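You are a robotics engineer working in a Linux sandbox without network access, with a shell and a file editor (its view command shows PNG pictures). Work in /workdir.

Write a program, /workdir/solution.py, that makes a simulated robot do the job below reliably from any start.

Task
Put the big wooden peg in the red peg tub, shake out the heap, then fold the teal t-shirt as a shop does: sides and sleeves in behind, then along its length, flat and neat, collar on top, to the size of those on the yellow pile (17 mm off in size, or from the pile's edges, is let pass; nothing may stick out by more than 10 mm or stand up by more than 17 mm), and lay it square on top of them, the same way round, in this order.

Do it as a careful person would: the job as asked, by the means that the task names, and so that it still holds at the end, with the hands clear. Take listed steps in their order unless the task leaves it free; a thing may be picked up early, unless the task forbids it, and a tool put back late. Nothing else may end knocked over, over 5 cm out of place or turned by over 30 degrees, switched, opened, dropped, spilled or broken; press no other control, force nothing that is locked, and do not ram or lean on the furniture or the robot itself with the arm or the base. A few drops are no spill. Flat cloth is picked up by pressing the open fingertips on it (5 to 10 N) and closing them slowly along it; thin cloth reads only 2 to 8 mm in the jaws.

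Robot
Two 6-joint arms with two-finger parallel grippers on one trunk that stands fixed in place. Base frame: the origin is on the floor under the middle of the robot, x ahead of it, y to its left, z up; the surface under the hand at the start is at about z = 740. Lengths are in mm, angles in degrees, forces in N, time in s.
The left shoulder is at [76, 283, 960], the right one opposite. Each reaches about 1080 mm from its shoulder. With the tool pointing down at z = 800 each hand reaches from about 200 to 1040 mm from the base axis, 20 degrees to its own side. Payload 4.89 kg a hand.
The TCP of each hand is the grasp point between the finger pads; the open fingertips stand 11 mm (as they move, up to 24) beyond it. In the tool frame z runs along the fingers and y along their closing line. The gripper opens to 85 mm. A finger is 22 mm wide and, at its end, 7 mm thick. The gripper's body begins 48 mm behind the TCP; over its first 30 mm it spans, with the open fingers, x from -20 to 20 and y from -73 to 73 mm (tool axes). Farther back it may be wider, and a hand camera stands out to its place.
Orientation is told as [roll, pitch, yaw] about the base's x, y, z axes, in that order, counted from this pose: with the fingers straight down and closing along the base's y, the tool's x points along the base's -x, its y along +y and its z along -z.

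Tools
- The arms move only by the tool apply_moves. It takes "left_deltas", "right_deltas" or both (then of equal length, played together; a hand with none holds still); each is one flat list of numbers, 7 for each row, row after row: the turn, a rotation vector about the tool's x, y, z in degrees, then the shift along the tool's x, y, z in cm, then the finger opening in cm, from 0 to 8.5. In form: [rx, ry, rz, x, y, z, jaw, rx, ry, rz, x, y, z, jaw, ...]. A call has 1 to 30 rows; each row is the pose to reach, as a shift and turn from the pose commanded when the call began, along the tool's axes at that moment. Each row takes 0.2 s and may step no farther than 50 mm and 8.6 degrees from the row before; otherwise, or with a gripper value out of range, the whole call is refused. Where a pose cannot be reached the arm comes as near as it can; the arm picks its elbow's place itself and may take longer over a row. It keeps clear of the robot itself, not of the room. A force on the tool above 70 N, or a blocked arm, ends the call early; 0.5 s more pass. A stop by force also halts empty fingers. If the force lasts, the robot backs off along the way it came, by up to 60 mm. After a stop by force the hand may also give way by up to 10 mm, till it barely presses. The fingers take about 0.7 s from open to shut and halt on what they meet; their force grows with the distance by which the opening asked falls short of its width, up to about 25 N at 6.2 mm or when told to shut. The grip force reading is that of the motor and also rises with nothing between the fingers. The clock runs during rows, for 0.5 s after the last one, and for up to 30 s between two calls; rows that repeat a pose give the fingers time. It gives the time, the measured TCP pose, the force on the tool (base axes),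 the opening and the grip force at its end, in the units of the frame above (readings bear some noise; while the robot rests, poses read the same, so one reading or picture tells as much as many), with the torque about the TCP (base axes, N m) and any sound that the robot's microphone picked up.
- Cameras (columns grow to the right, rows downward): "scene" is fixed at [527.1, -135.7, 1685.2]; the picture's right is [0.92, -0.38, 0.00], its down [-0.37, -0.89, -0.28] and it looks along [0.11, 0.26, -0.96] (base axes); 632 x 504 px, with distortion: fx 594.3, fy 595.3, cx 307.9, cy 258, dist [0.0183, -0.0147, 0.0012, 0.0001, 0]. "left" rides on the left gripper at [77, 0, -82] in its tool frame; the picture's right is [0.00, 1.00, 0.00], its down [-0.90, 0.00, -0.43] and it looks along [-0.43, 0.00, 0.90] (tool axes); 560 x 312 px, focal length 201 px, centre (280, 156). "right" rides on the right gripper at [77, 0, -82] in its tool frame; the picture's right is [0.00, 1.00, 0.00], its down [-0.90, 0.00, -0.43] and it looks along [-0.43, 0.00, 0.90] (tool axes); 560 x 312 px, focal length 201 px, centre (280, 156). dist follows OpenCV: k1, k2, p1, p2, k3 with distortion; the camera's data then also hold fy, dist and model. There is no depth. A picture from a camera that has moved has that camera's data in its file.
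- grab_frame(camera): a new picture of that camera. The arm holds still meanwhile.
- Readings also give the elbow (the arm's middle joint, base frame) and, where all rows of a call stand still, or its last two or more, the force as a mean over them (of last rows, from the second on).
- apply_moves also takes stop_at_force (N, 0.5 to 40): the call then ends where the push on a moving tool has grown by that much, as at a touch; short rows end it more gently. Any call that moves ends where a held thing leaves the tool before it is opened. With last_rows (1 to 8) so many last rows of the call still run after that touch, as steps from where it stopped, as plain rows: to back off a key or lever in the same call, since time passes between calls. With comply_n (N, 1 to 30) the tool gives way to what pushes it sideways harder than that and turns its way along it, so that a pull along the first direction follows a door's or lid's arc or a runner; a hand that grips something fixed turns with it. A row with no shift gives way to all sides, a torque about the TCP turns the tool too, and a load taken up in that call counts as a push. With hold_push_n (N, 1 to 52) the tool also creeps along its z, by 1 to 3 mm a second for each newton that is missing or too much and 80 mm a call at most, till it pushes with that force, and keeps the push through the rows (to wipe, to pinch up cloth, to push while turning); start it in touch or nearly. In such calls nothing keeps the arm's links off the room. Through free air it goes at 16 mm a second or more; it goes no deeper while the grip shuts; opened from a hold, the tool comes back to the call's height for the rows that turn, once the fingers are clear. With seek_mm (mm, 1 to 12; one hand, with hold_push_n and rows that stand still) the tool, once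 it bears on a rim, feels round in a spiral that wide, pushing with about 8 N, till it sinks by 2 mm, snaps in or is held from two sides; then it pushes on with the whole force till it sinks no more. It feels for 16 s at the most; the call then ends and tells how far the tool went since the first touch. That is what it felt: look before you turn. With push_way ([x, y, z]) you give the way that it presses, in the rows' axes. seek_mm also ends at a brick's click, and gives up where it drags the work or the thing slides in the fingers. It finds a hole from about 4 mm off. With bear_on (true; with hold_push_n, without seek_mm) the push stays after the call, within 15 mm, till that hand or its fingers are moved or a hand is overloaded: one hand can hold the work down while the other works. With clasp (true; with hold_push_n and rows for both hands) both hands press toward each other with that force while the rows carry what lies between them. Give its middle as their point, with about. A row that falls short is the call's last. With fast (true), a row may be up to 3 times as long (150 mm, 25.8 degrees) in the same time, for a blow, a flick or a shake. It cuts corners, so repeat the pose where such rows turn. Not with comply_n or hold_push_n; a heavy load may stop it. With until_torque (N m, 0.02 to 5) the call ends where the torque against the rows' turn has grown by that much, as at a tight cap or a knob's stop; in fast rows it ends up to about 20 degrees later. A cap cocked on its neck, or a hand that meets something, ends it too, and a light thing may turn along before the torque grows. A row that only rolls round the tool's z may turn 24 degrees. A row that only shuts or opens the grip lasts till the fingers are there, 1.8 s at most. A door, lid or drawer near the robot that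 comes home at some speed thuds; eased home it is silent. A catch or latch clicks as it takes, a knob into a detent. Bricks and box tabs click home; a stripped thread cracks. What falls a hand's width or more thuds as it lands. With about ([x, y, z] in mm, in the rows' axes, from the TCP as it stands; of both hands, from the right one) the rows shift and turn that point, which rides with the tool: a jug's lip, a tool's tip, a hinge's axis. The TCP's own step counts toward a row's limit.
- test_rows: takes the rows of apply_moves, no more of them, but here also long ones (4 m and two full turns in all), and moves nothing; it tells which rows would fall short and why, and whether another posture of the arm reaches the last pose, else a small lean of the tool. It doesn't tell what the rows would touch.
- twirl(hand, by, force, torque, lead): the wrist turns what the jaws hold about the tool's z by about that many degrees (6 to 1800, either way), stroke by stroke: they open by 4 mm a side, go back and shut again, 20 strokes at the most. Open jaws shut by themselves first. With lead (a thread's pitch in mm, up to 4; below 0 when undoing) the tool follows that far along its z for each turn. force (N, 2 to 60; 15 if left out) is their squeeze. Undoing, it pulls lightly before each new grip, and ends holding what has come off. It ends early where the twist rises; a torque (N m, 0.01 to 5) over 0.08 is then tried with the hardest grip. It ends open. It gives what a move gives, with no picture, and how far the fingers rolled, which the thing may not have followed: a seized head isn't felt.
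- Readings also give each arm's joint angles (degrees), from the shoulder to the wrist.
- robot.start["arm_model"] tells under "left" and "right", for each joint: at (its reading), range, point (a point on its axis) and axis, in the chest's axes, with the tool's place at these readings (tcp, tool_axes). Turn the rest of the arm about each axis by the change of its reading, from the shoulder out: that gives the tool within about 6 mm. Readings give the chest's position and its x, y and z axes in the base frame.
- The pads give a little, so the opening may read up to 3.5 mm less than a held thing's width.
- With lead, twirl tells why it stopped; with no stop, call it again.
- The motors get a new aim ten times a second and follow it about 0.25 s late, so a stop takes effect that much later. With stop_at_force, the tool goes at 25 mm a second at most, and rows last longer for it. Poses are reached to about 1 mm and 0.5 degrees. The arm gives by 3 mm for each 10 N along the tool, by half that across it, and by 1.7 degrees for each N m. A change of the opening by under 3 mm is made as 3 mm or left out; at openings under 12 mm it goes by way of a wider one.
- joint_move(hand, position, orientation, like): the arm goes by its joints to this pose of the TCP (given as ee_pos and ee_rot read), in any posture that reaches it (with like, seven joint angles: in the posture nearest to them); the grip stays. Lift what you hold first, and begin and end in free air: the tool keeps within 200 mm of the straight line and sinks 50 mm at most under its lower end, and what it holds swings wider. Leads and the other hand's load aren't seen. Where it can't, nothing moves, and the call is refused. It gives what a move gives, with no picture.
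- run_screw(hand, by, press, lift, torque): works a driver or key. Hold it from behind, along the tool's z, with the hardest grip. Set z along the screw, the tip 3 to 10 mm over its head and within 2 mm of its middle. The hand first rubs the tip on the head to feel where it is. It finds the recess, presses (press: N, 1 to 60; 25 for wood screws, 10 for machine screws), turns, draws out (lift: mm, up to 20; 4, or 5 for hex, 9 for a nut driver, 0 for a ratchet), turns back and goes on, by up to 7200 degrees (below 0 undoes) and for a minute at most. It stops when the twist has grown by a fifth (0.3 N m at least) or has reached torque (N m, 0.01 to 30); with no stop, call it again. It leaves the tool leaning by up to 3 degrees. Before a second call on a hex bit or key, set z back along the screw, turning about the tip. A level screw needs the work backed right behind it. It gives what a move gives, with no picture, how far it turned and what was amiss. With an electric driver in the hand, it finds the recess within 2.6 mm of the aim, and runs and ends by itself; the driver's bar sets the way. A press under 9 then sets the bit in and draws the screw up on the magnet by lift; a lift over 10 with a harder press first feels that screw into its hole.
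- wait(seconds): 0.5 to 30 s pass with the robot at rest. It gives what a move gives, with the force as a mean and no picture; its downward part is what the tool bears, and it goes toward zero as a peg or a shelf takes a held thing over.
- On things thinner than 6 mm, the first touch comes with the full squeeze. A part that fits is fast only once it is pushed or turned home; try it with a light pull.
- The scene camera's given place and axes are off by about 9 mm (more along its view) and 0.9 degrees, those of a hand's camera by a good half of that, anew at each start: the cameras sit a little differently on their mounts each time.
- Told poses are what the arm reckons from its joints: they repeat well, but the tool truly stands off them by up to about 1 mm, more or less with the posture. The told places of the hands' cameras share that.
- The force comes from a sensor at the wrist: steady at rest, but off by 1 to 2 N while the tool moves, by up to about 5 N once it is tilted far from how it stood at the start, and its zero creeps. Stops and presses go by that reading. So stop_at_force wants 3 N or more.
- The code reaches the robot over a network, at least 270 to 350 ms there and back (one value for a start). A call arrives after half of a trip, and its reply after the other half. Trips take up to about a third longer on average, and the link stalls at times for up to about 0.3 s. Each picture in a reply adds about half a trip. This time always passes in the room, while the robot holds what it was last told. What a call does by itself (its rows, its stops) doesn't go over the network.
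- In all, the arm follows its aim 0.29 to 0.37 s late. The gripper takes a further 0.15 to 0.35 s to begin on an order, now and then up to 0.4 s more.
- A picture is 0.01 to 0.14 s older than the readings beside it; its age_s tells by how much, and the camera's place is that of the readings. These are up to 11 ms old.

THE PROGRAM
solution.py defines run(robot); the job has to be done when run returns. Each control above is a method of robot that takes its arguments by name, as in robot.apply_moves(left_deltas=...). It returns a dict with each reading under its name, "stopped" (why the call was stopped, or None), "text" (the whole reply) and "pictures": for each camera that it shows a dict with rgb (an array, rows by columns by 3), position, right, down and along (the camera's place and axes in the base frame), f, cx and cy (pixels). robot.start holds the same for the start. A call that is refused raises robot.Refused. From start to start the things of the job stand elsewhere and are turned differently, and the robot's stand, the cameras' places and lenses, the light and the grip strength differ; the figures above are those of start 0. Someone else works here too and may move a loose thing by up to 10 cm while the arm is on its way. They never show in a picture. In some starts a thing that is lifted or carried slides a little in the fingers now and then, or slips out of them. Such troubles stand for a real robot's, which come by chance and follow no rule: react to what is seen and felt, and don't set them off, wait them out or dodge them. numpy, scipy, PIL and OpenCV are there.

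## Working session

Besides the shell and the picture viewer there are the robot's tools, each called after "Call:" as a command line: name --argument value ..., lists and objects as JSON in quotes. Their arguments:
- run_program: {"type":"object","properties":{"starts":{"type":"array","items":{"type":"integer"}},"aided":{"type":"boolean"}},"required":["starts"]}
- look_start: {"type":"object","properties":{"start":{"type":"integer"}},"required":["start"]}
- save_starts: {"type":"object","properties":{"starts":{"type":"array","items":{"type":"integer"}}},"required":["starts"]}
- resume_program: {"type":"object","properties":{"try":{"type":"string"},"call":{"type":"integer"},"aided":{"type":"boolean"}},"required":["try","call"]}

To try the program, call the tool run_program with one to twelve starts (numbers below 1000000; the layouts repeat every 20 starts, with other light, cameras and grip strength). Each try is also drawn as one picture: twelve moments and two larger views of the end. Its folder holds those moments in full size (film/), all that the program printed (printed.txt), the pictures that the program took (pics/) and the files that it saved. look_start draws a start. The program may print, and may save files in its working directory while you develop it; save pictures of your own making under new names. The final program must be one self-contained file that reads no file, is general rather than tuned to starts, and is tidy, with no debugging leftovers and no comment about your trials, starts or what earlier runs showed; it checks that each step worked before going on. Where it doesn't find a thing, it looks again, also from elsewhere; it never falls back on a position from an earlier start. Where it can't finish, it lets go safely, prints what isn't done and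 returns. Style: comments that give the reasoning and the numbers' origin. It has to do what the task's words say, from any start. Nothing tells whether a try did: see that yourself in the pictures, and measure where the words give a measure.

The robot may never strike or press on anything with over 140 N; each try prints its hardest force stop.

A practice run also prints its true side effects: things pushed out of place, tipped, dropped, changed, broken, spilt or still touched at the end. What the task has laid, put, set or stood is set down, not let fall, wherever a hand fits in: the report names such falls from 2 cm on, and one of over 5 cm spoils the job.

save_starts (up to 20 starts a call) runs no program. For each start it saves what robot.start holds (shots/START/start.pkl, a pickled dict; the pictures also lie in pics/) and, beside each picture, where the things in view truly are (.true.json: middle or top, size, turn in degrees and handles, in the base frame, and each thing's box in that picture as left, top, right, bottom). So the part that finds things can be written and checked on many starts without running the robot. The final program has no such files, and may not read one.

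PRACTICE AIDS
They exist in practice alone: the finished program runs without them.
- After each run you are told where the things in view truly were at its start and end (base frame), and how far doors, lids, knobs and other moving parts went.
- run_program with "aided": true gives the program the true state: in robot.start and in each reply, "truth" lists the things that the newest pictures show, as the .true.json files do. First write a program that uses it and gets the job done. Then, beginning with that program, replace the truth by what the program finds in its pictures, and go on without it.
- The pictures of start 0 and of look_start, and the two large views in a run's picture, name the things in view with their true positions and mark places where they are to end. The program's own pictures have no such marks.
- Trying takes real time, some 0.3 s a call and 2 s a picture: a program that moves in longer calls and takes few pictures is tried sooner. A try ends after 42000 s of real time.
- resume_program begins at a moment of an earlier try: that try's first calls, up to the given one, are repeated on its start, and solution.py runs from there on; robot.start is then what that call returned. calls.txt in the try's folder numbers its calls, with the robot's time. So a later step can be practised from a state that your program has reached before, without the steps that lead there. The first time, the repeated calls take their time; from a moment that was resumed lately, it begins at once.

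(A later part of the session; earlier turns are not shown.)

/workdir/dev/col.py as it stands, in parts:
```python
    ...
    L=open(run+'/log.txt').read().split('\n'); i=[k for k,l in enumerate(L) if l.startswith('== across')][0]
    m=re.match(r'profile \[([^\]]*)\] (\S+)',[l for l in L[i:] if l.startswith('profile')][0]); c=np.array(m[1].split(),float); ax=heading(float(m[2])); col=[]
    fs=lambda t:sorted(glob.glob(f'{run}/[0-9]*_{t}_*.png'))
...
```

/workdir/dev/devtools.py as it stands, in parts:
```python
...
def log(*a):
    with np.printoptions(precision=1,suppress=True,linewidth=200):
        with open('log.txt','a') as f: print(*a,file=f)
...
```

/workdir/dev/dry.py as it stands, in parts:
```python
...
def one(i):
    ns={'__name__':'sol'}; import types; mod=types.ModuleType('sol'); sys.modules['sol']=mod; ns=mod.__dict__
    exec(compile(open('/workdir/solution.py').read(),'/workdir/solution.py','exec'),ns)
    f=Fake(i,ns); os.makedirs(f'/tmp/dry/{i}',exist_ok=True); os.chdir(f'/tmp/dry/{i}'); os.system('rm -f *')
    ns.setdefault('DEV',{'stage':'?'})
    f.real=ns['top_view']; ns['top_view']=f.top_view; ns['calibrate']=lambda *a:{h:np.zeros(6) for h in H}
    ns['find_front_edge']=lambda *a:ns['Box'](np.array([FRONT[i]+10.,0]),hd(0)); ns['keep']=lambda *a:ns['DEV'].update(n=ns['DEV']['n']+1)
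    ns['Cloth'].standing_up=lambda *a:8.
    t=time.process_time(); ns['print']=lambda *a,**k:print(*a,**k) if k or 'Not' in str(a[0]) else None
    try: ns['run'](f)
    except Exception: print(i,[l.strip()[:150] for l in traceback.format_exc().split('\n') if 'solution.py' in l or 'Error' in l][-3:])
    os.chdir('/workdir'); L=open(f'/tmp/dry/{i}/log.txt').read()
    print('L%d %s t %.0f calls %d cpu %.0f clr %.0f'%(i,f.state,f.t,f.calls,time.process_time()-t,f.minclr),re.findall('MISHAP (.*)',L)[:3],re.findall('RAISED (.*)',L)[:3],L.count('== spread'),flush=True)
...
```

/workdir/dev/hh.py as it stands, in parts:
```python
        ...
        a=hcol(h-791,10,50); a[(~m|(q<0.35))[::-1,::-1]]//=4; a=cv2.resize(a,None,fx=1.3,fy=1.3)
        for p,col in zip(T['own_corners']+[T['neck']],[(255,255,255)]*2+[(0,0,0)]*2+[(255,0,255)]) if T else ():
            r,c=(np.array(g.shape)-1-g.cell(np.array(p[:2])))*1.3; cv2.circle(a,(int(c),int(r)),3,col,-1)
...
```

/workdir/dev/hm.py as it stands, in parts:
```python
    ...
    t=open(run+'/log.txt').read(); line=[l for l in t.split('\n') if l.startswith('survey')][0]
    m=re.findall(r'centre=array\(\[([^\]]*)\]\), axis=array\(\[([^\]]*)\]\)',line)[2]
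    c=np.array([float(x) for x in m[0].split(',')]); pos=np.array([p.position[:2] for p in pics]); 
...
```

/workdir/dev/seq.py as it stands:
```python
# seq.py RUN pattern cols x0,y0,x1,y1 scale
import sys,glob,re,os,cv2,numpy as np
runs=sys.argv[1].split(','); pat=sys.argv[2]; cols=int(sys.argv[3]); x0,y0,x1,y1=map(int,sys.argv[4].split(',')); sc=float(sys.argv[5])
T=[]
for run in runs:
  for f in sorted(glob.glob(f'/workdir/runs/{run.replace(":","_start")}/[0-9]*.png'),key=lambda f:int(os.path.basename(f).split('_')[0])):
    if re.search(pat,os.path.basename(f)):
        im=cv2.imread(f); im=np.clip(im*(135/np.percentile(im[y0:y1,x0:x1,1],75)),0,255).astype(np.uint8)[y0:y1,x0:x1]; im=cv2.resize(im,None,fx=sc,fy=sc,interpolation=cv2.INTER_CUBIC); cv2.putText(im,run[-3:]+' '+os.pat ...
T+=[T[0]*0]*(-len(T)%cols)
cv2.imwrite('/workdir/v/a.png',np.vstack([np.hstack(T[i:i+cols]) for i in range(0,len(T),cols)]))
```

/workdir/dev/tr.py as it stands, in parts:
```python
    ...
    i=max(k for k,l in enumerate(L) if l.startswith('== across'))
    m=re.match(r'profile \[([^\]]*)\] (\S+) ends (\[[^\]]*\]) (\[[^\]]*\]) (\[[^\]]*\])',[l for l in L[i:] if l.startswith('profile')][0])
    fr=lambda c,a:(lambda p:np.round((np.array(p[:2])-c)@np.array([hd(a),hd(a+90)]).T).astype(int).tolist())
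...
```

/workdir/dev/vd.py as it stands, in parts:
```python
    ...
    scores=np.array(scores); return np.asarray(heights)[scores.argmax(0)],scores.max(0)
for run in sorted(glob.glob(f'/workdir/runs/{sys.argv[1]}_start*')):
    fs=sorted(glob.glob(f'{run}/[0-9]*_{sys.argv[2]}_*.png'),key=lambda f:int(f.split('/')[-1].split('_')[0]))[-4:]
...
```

View /workdir/v/a.png

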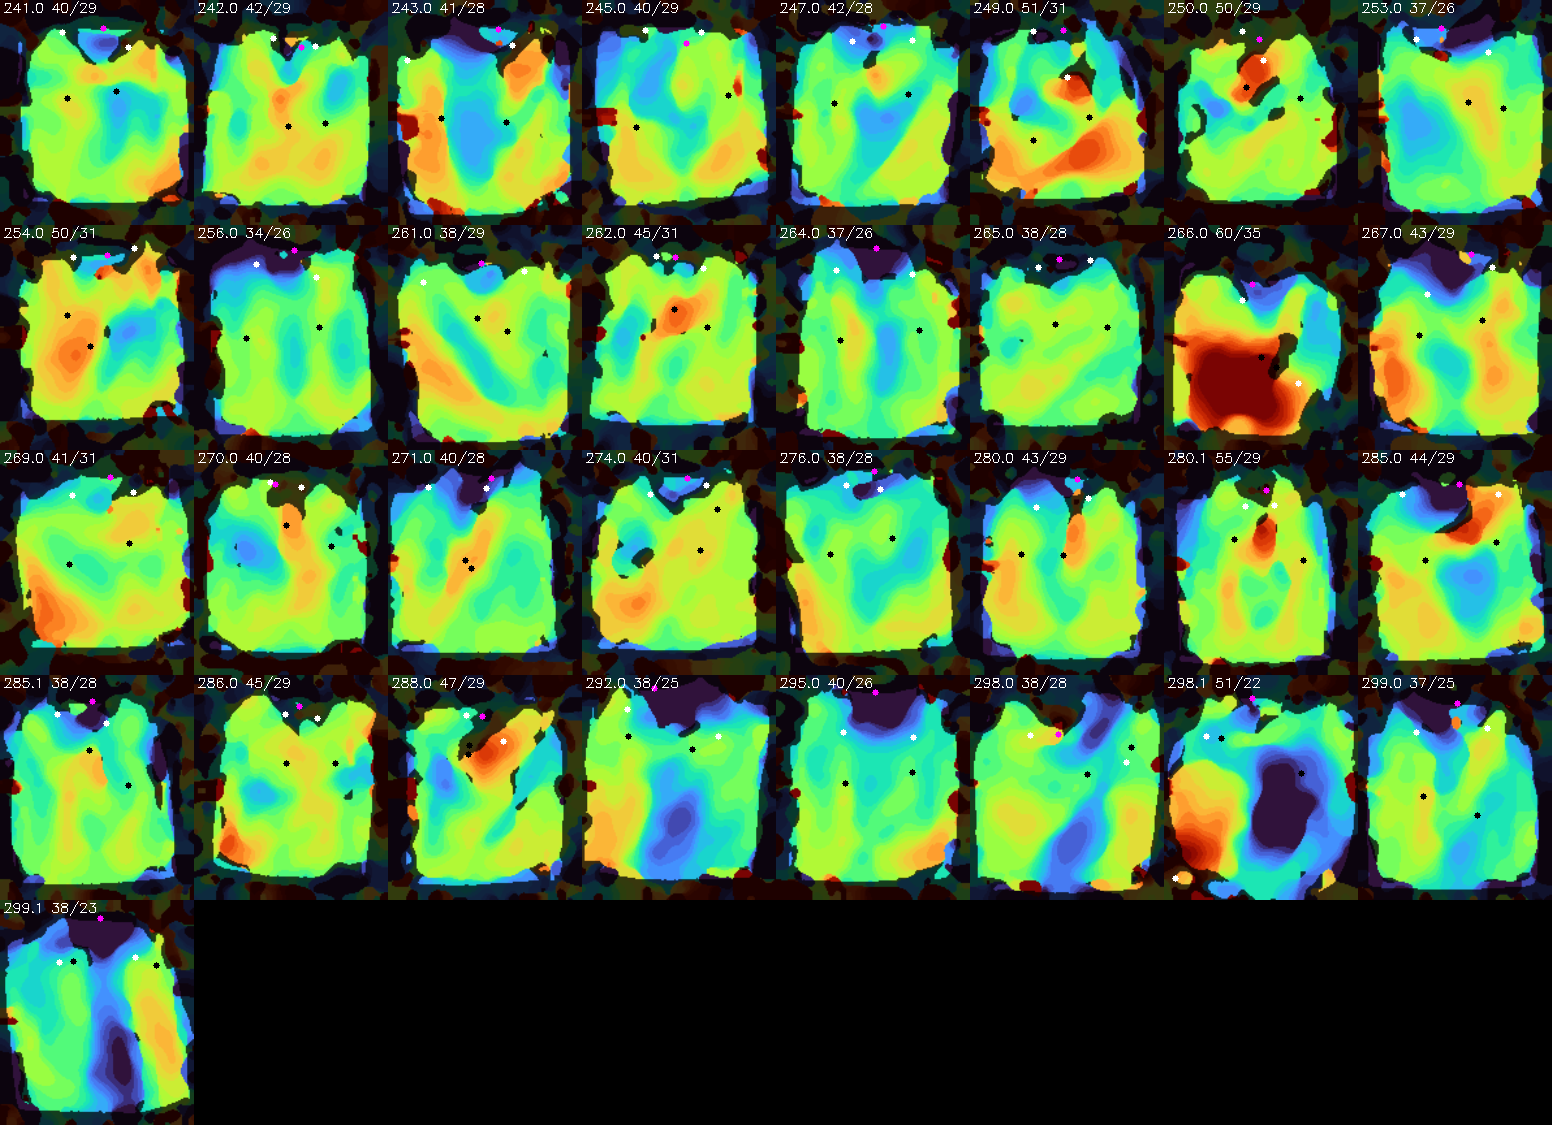

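```bash
cd /workdir && cat > dev/tm.py <<'E'
# tm.py PRE: true marks (hem corners, sleeve ends, neck) in the shirt's frame at flat, strip, packet, pile
import sys,glob,re,numpy as np
for run in sorted(glob.glob(f'/workdir/runs/{sys.argv[1]}_start*')):
    L=open(run+'/log.txt').read().split('\n'); T=None; out=[]; st=''; pile=None; fr=None
    def marks(T,c,ax,shift=0):
        lf=np.array([-ax[1],ax[0]]); f=lambda p:(round((np.array(p[:2])-c)@ax+shift),round((np.array(p[:2])-c)@lf),round(p[2]-(791 if shift else 740)))
        h=sorted(map(f,T['own_corners'][:2]),key=lambda p:-p[1]); s=sorted(map(f,T['own_corners'][2:]),key=lambda p:-p[1])
        return ('hem %s %s slv %s %s neck %s top %d'%(*h,*s,f(T['neck']),T['top_z']-(791 if shift else 740))).replace(', ',',')
    line=[l for l in L if l.startswith('survey')][0]; m=re.findall(r'centre=array\(\[([^\]]*)\]\), axis=array\(\[([^\]]*)\]\)',line)[2]; pc=np.array(m[0].split(','),float); pa=np.array(m[1].split(','),float); pa/=np.linalg.norm(pa)
    for i,l in enumerate(L):
        if l.startswith('look') and '{' in l: T=eval(l[l.index('{'):])
        if l.startswith('profile'):
            m=re.match(r'profile \[([^\]]*)\] (\S+)',l); c=np.array(m[1].split(),float); a=np.radians(float(m[2])); ax=np.array([np.cos(a),np.sin(a)])
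        if l.startswith('strip'): out.append('  '+l+' '+marks(T,c,ax))
        if l.startswith('packet'): out.append('  '+l+' '+marks(T,c,ax))
        if l.startswith('VERDICT'):
            far=float(re.findall(r'\[([^\]]*)\]',l)[1].split()[0]); out.append('  pile '+re.findall(r'\[[^\]]*\]',l)[0]+' '+marks(T,pc,-pa,far))
    print(run[-3:],*out,sep='\n')
E
python3 dev/tm.py 021
```

```text
280
  strip 178 [94, 92] hem (415,59,11) (418,-40,27) slv (102,65,13) (92,14,33) neck (3,-2,2) top 35
  packet [2. 3.] 231 179 hem (63,29,22) (43,-21,15) slv (103,61,10) (93,7,31) neck (7,-7,2) top 49
  pile [221.8 191. ] hem (38,27,15) (47,-33,8) slv (102,-2,5) (101,-51,27) neck (15,16,2) top 43
  strip 171 [90, 90] hem (422,29,16) (430,-38,16) slv (79,24,16) (109,-60,21) neck (4,-1,2) top 32
  packet [-1.  1.] 232 170 hem (47,15,19) (49,-26,29) slv (80,29,13) (110,-56,18) neck (5,6,2) top 46
  pile [222.3 184. ] hem (41,18,12) (42,-15,10) slv (105,50,9) (79,-29,24) neck (23,9,2) top 55
282
283
  strip 183 [93, 94] hem (424,49,18) (412,-64,31) slv (100,43,20) (97,-45,21) neck (7,-3,2) top 31
285
  strip 184 [97, 95] hem (424,42,29) (433,-65,21) slv (114,20,20) (104,-55,26) neck (14,-3,5) top 34
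  packet [2. 3.] 236 183 hem (50,32,20) (49,-42,22) slv (114,26,17) (102,-52,13) neck (14,3,5) top 42
  pile [220.9 198.2] hem (26,50,7) (28,-60,5) slv (82,49,8) (104,-33,15) neck (16,4,2) top 44
  strip 186 [97, 96] hem (433,41,20) (430,-49,17) slv (75,-8,20) (111,-58,17) neck (13,-3,3) top 42
  packet [4. 5.] 229 184 hem (41,25,8) (54,-24,26) slv (76,0,17) (113,-50,16) neck (16,6,3) top 50
  pile [222.9 189.7] hem (34,11,12) (25,-46,5) slv (105,39,9) (65,-8,9) neck (9,-6,2) top 38
286
  strip 179 [92, 92] hem (429,31,24) (426,-33,19) slv (95,7,19) (101,-52,23) neck (15,-1,3) top 36
  packet [7. 1.] 235 183 hem (50,12,30) (55,-19,19) slv (99,11,16) (102,-49,14) neck (19,1,3) top 56
  pile [216.2 182. ] hem (37,31,18) (32,-6,19) slv (90,49,12) (88,-7,24) neck (22,10,2) top 45
288
  strip 181 [93, 92] hem (423,16,14) (417,-43,20) slv (70,9,13) (68,1,35) neck (12,2,2) top 38
  packet [ 4. -1.] 234 184 hem (44,8,29) (59,-25,14) slv (72,17,9) (69,8,26) neck (14,9,2) top 51
  pile [217.9 181.5] hem (54,18,25) (23,-24,14) slv (58,-21,18) (69,-23,34) neck (25,-6,6) top 47
292
  strip 185 [95, 94] hem (417,36,10) (413,-38,23) slv (107,46,17) (96,-51,20) neck (6,-5,2) top 31
  packet [2. 2.] 243 186 hem (66,32,28) (68,-28,24) slv (111,44,13) (101,-54,14) neck (10,-7,2) top 55
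  strip 195 [100, 100] hem (435,32,17) (415,-67,6) slv (69,24,16) (93,-38,20) neck (7,2,2) top 36
  packet [3. 0.] 240 199 hem (39,39,18) (91,-42,33) slv (71,43,11) (96,-17,17) neck (9,23,2) top 54
  pile [237.  209.1] hem (68,49,2) (39,-57,2) slv (84,19,7) (70,-55,18) neck (13,-25,2) top 38
293
  strip 180 [93, 92] hem (422,25,20) (424,-56,16) slv (83,6,20) (97,4,14) neck (16,-3,2) top 44
295
  strip 183 [94, 95] hem (418,63,12) (401,-54,31) slv (108,30,21) (91,-51,25) neck (5,-1,2) top 36
  packet [-1.  4.] 240 182 hem (67,28,22) (68,-32,26) slv (109,31,17) (90,-52,14) neck (5,-1,2) top 57
  pile [229.1 195.1] hem (64,46,9) (57,-36,4) slv (104,43,17) (115,-34,15) neck (11,3,2) top 40
297
  strip 180 [92, 92] hem (425,49,22) (406,-38,43) slv (104,39,19) (97,-48,19) neck (7,0,2) top 46
  packet [1. 3.] 244 184 hem (61,24,24) (61,-31,26) slv (109,39,16) (98,-50,16) neck (9,-1,2) top 51
298
  strip 196 [100, 101] hem (420,31,15) (414,-56,27) slv (92,-40,28) (72,-74,4) neck (17,12,7) top 44
  packet [4. 5.] 244 199 hem (64,25,19) (95,-46,21) slv (93,-29,23) (74,-61,5) neck (20,27,7) top 52
  pile [233.6 214.9] hem (80,71,4) (52,-41,9) slv (63,76,17) (94,26,9) neck (49,-8,8) top 38
  strip 187 [98, 96] hem (429,38,9) (413,-58,28) slv (60,16,13) (71,-47,5) neck (16,5,6) top 39
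  packet [4. 4.] 249 191 hem (69,38,17) (102,-44,29) slv (64,34,11) (72,-29,6) neck (17,23,6) top 51
  pile [243.8 218.7] hem (49,-61,5) (214,-92,-29) slv (89,49,2) (52,-44,7) neck (4,-10,2) top 51
299
  strip 182 [102, 96] hem (422,37,14) (423,-55,18) slv (107,24,22) (103,-54,22) neck (8,1,3) top 27
  packet [1. 3.] 235 183 hem (51,37,21) (49,-35,17) slv (108,28,20) (107,-53,15) neck (9,2,3) top 51
  pile [230.7 199.6] hem (43,41,11) (49,-42,12) slv (142,31,5) (122,-32,10) neck (15,6,2) top 37
  strip 192 [98, 100] hem (414,42,7) (424,-61,10) slv (58,28,7) (63,-70,23) neck (4,-8,5) top 42
  packet [3. 1.] 232 198 hem (68,32,27) (53,-48,17) slv (61,26,6) (66,-71,19) neck (6,-9,3) top 46
  pile [230.2 212.1] hem (47,49,9) (53,-39,12) slv (56,73,10) (52,-22,19) neck (3,9,2) top 38
```

```bash
cd /workdir && python3 dev/seq.py 021:285,021:286,021:288,021:295,021:299 '3[1-4]_hang|4[12]_hang' 4 60,0,500,312 0.85
```

```text
(no output)
```

View /workdir/v/a.png

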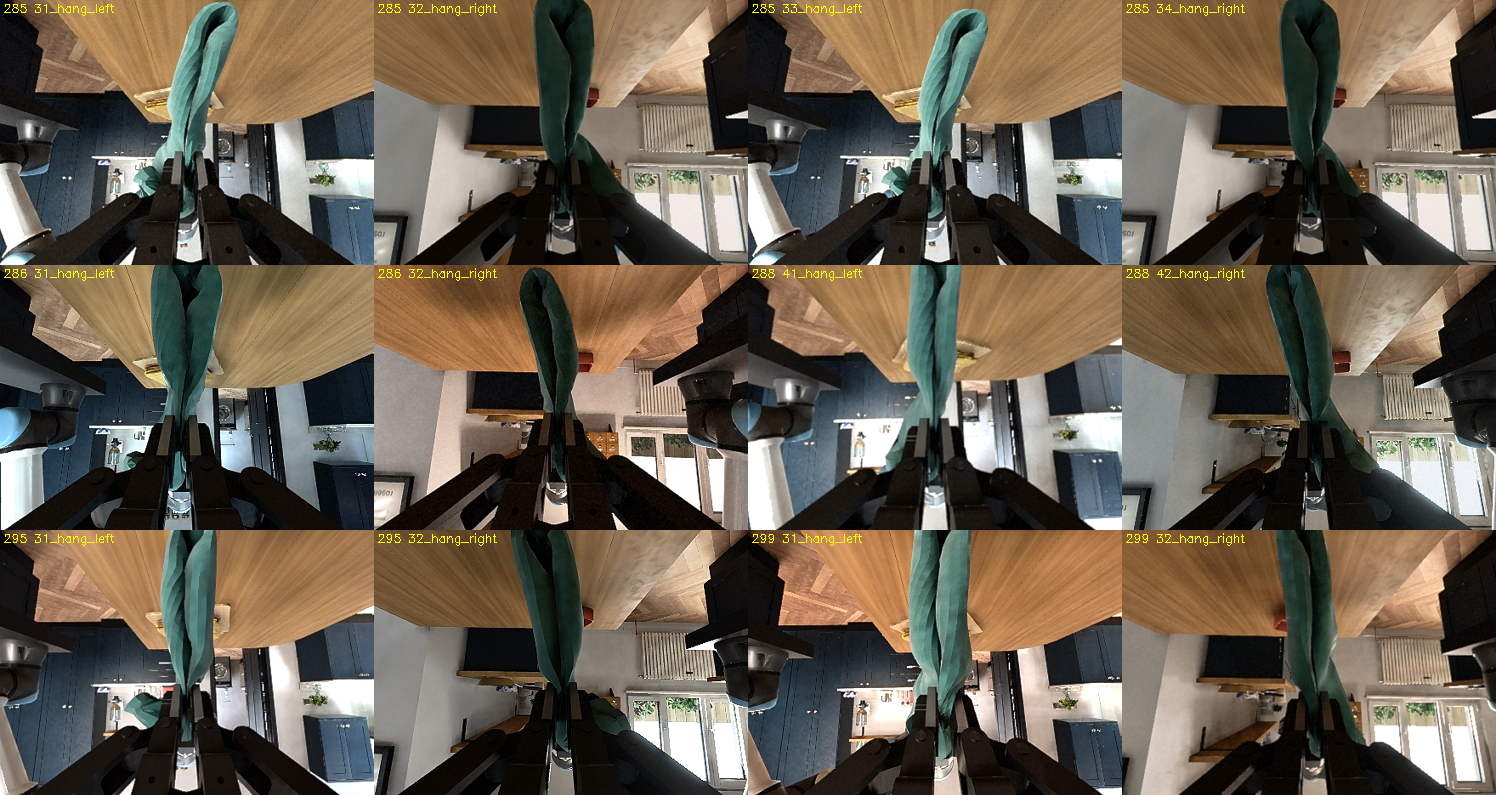

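```bash
cd /workdir && cat dev/build.sh && wc -l dev/*.py solution.py && cat dev/devtools.py dev/variant.py
```

```text
#!/bin/bash
cd /workdir; cat dev/core.py dev/camera.py dev/find.py dev/cloth.py dev/job.py dev/devtools.py dev/variant.py > solution.py
    22 dev/a.py
     6 dev/asheet.py
   107 dev/base.py
   158 dev/camera.py
   144 dev/cloth.py
    18 dev/col.py
   332 dev/core.py
    67 dev/devtools.py
   126 dev/dry.py
    15 dev/dry5.py
    17 dev/dry6.py
    27 dev/e1.py
    51 dev/e2.py
    54 dev/e3.py
   136 dev/e5.py
   166 dev/e6.py
    34 dev/e7.py
    34 dev/fake.py
   163 dev/find.py
    29 dev/hh.py
    31 dev/hm.py
    13 dev/hp.py
    25 dev/hs.py
   816 dev/job.py
     3 dev/known.py
    16 dev/last.py
    52 dev/lib0.py
    19 dev/maps.py
    22 dev/montage.py
    11 dev/ms.py
    31 dev/off.py
    15 dev/pk.py
    10 dev/seq.py
     9 dev/sf.py
     3 dev/sheet.py
    17 dev/sl.py
    13 dev/t_bias.py
     9 dev/t_cal.py
    21 dev/t_cloth.py
    10 dev/t_col.py
    25 dev/t_find.py
    14 dev/t_heap.py
    17 dev/t_ik.py
    11 dev/t_peg.py
    32 dev/t_plan.py
    15 dev/t_reach.py
    20 dev/t_room.py
     7 dev/t_st.py
    16 dev/t_sun.py
    22 dev/t_tub.py
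    13 dev/t_two.py
    18 dev/tm.py
    18 dev/tr.py
     8 dev/variant.py
    30 dev/vd.py
    27 dev/vs.py
  1688 solution.py
  4833 total


import time, json
T0=time.time(); DEV={'stage':'survey','n':0,'truth':{}}
ROUNDS,FOLDINGS,LOWER,CROSS_IN,BITE,DIP=5,2,385,-9,39,4
PHI,HOLD,LEAN,DRAG,HEM_SLACK=75,72,52,25,15
PUSH,CLEAR,TILT,ROOMY=8,0.5,30,38
def log(*a):
    with np.printoptions(precision=1,suppress=True,linewidth=200):
        with open('log.txt','a') as f: print(*a,file=f)
def say(job,tag):
    a=job.arms; r=a.reply
    log('   ',tag,'t',r['t'],'w%.0f'%(time.time()-T0),*[f"| {h[0]} {np.round(a.pose[h].tip).astype(int).tolist()} y{a.pose[h].yaw:.0f} l{np.round(a.pose[h].lean).astype(int).tolist()} F{r[h+'_wrist_force']} gap {r[h+'_finger_gap']}" for h in HANDS],'clr %.0f'%arm_clearance(a.pose))
def stage(job,name):
    DEV['stage']=name; log('==',name,job.arms.reply['t'])
def keep(job,hand,data):
    DEV['n']+=1; name='%02d_%s_%s'%(DEV['n'],DEV['stage'],hand)
    cv2.imwrite(name+'.png',data['rgb'][:,:,::-1])
    d={k:(v.tolist() if hasattr(v,'tolist') else v) for k,v in data.items() if k!='rgb'}
    d.update(mount=job.mount.get(hand,np.zeros(6)).tolist(),jaw=job.arms.gap(hand) if hand in HANDS else 0,tee=DEV['truth'].get('teal t-shirt'))
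    json.dump(d,open(name+'.json','w'))
def tee():
    t=DEV['truth'].get('teal t-shirt')
    return t and {k:t[k] for k in ('own_corners','neck','top_z','lies_open','corners')}
def show(job,cloth):
    cv2.imwrite('map%02d_%s.png'%(DEV['n'],DEV['stage']),np.clip(cloth.rgb[::-1,::-1,::-1]*1.15,0,255).astype(np.uint8))
    log('look',DEV['n'],'area',cloth.area,cloth.area and cloth.whole,tee())
def profile(cloth,shirt):
    L=cloth.end(shirt,0)
    log('profile',shirt.centre,round(bearing(shirt.axis),1),'ends',[round(cloth.end(shirt,v)) for v in (60,0,-60)],*[[round(cloth.edge(shirt,s,u-15,u+15)[1]) for u in range(45,int(L),30)] for s in (1,-1)])
def peek(job,tag):
    DEV['stage']=tag
    for h in HANDS: job.picture(h)
def feel(job,hand,outward,tag,pic=False):
    a=job.arms; r=a.reply; p=a.measured(hand,a.pose[hand]).but(jaw=a.gap(hand)); h=inner_tip(p,outward)[2]+13*(max(p.jaw-12,0)/73)**2-job.table
    tilt=-p.lean@outward; F=a.force(hand); T=vec(*r[hand+'_wrist_torque'])*1000-np.cross(p.tip-p.tcp,F)
    log('     ',hand[0],tag,'gap',p.jaw,'tilt %.0f in %.1f out %.1f'%(tilt,h,h-(p.jaw+7)*math.sin(math.radians(tilt))),'Fz %.1f Fout %.1f'%(F[2],F[:2]@outward),'arm %.0f'%(T[:2]@left_of(outward)/max(F[2],1)),r['stopped'] or '')
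    if pic: old=DEV['stage']; DEV['stage']='pinch'; job.picture(hand); DEV['stage']=old
def force_mishap(job,where):
    if DEV.get('force')==where: DEV['force']=None; raise Mishap('forced at '+where)
def force_slip(job,stage,above,hand):
    carry=job.carry
    def slipping(*legs,**k):
        if DEV['stage'] in stage and job.arms.pose[hand].tip[2]>job.table+above and k.get('stop_at_force') and DEV.get('slips',0)==0:
            DEV['seen']=DEV.get('seen',0)+1
            if DEV['seen']==DEV.get('nth',1):
                DEV['slips']=1; job.arms.move({hand:job.arms.pose[hand].but(jaw=30.)}); job.arms.move({hand:job.arms.pose[hand].shifted(0,SIDE[hand]*50,30)}); raise Mishap('forced slip')
        return carry(*legs,**k)
    job.carry=slipping
def verdict(job,cloth,tag):
    show(job,cloth); p=job.pile
    if not cloth.area: return
    q=p.local(cloth.points); back=replace(p,axis=-p.axis)
    res=dict(far=[round(cloth.end(p,v)) for v in (52,0,-52)],near=[round(cloth.end(back,v)) for v in (-60,0,60)],left=[round(cloth.edge(p,1,u-15,u+15)[1]) for u in range(-90,91,30)],right=[round(cloth.edge(p,-1,u-15,u+15)[1]) for u in range(-90,91,30)],top=(tee() or {}).get('top_z'))
    log(tag,res); pass
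    return res
PILES=[[703,-410],[683,-363],[555,-330],[557,-484],[785,-275],[725,-249],[536,-334],[673,-409],[634,-281],[676,-263],[638,-216],[581,-279],[575,-373],[610,-442],[630,-255],[722,-347],[637,-271],[673,-226],[690,-202],[755,-327]]
def layout(job): return int(np.argmin(np.linalg.norm(np.array(PILES)-job.pile.centre,axis=1)))
def begin(job):
    r=job.robot; grab=r.grab_frame
    class Spy:
        start,Refused=r.start,r.Refused
        def grab_frame(s,**k):
            out=grab(**k); DEV['truth']={t['name']:t for t in out.get('truth') or []}; return out
    job.robot=Spy()
    survey=job.survey; job.survey=lambda:(survey(),variant(job))
def variant(job): pass
def variant(job):
    global CROSS_IN,HOLD
    n=layout(job)
    CROSS_IN,HOLD=((-9,72),(-15,84))[n in (3,5,6,12,17,18,1,4,9,10)]
    DEV['force']={3:'strip',13:'strip',12:'packet',2:None,17:None}.get(n,'pile')
    if n==17: force_slip(job,('pinch','pile'),150,'left')
    if n==2: DEV['nth']=2; force_slip(job,('spread',),150,'right')
    log('layout',n,'CROSS_IN,HOLD',CROSS_IN,HOLD,DEV['force'])
```

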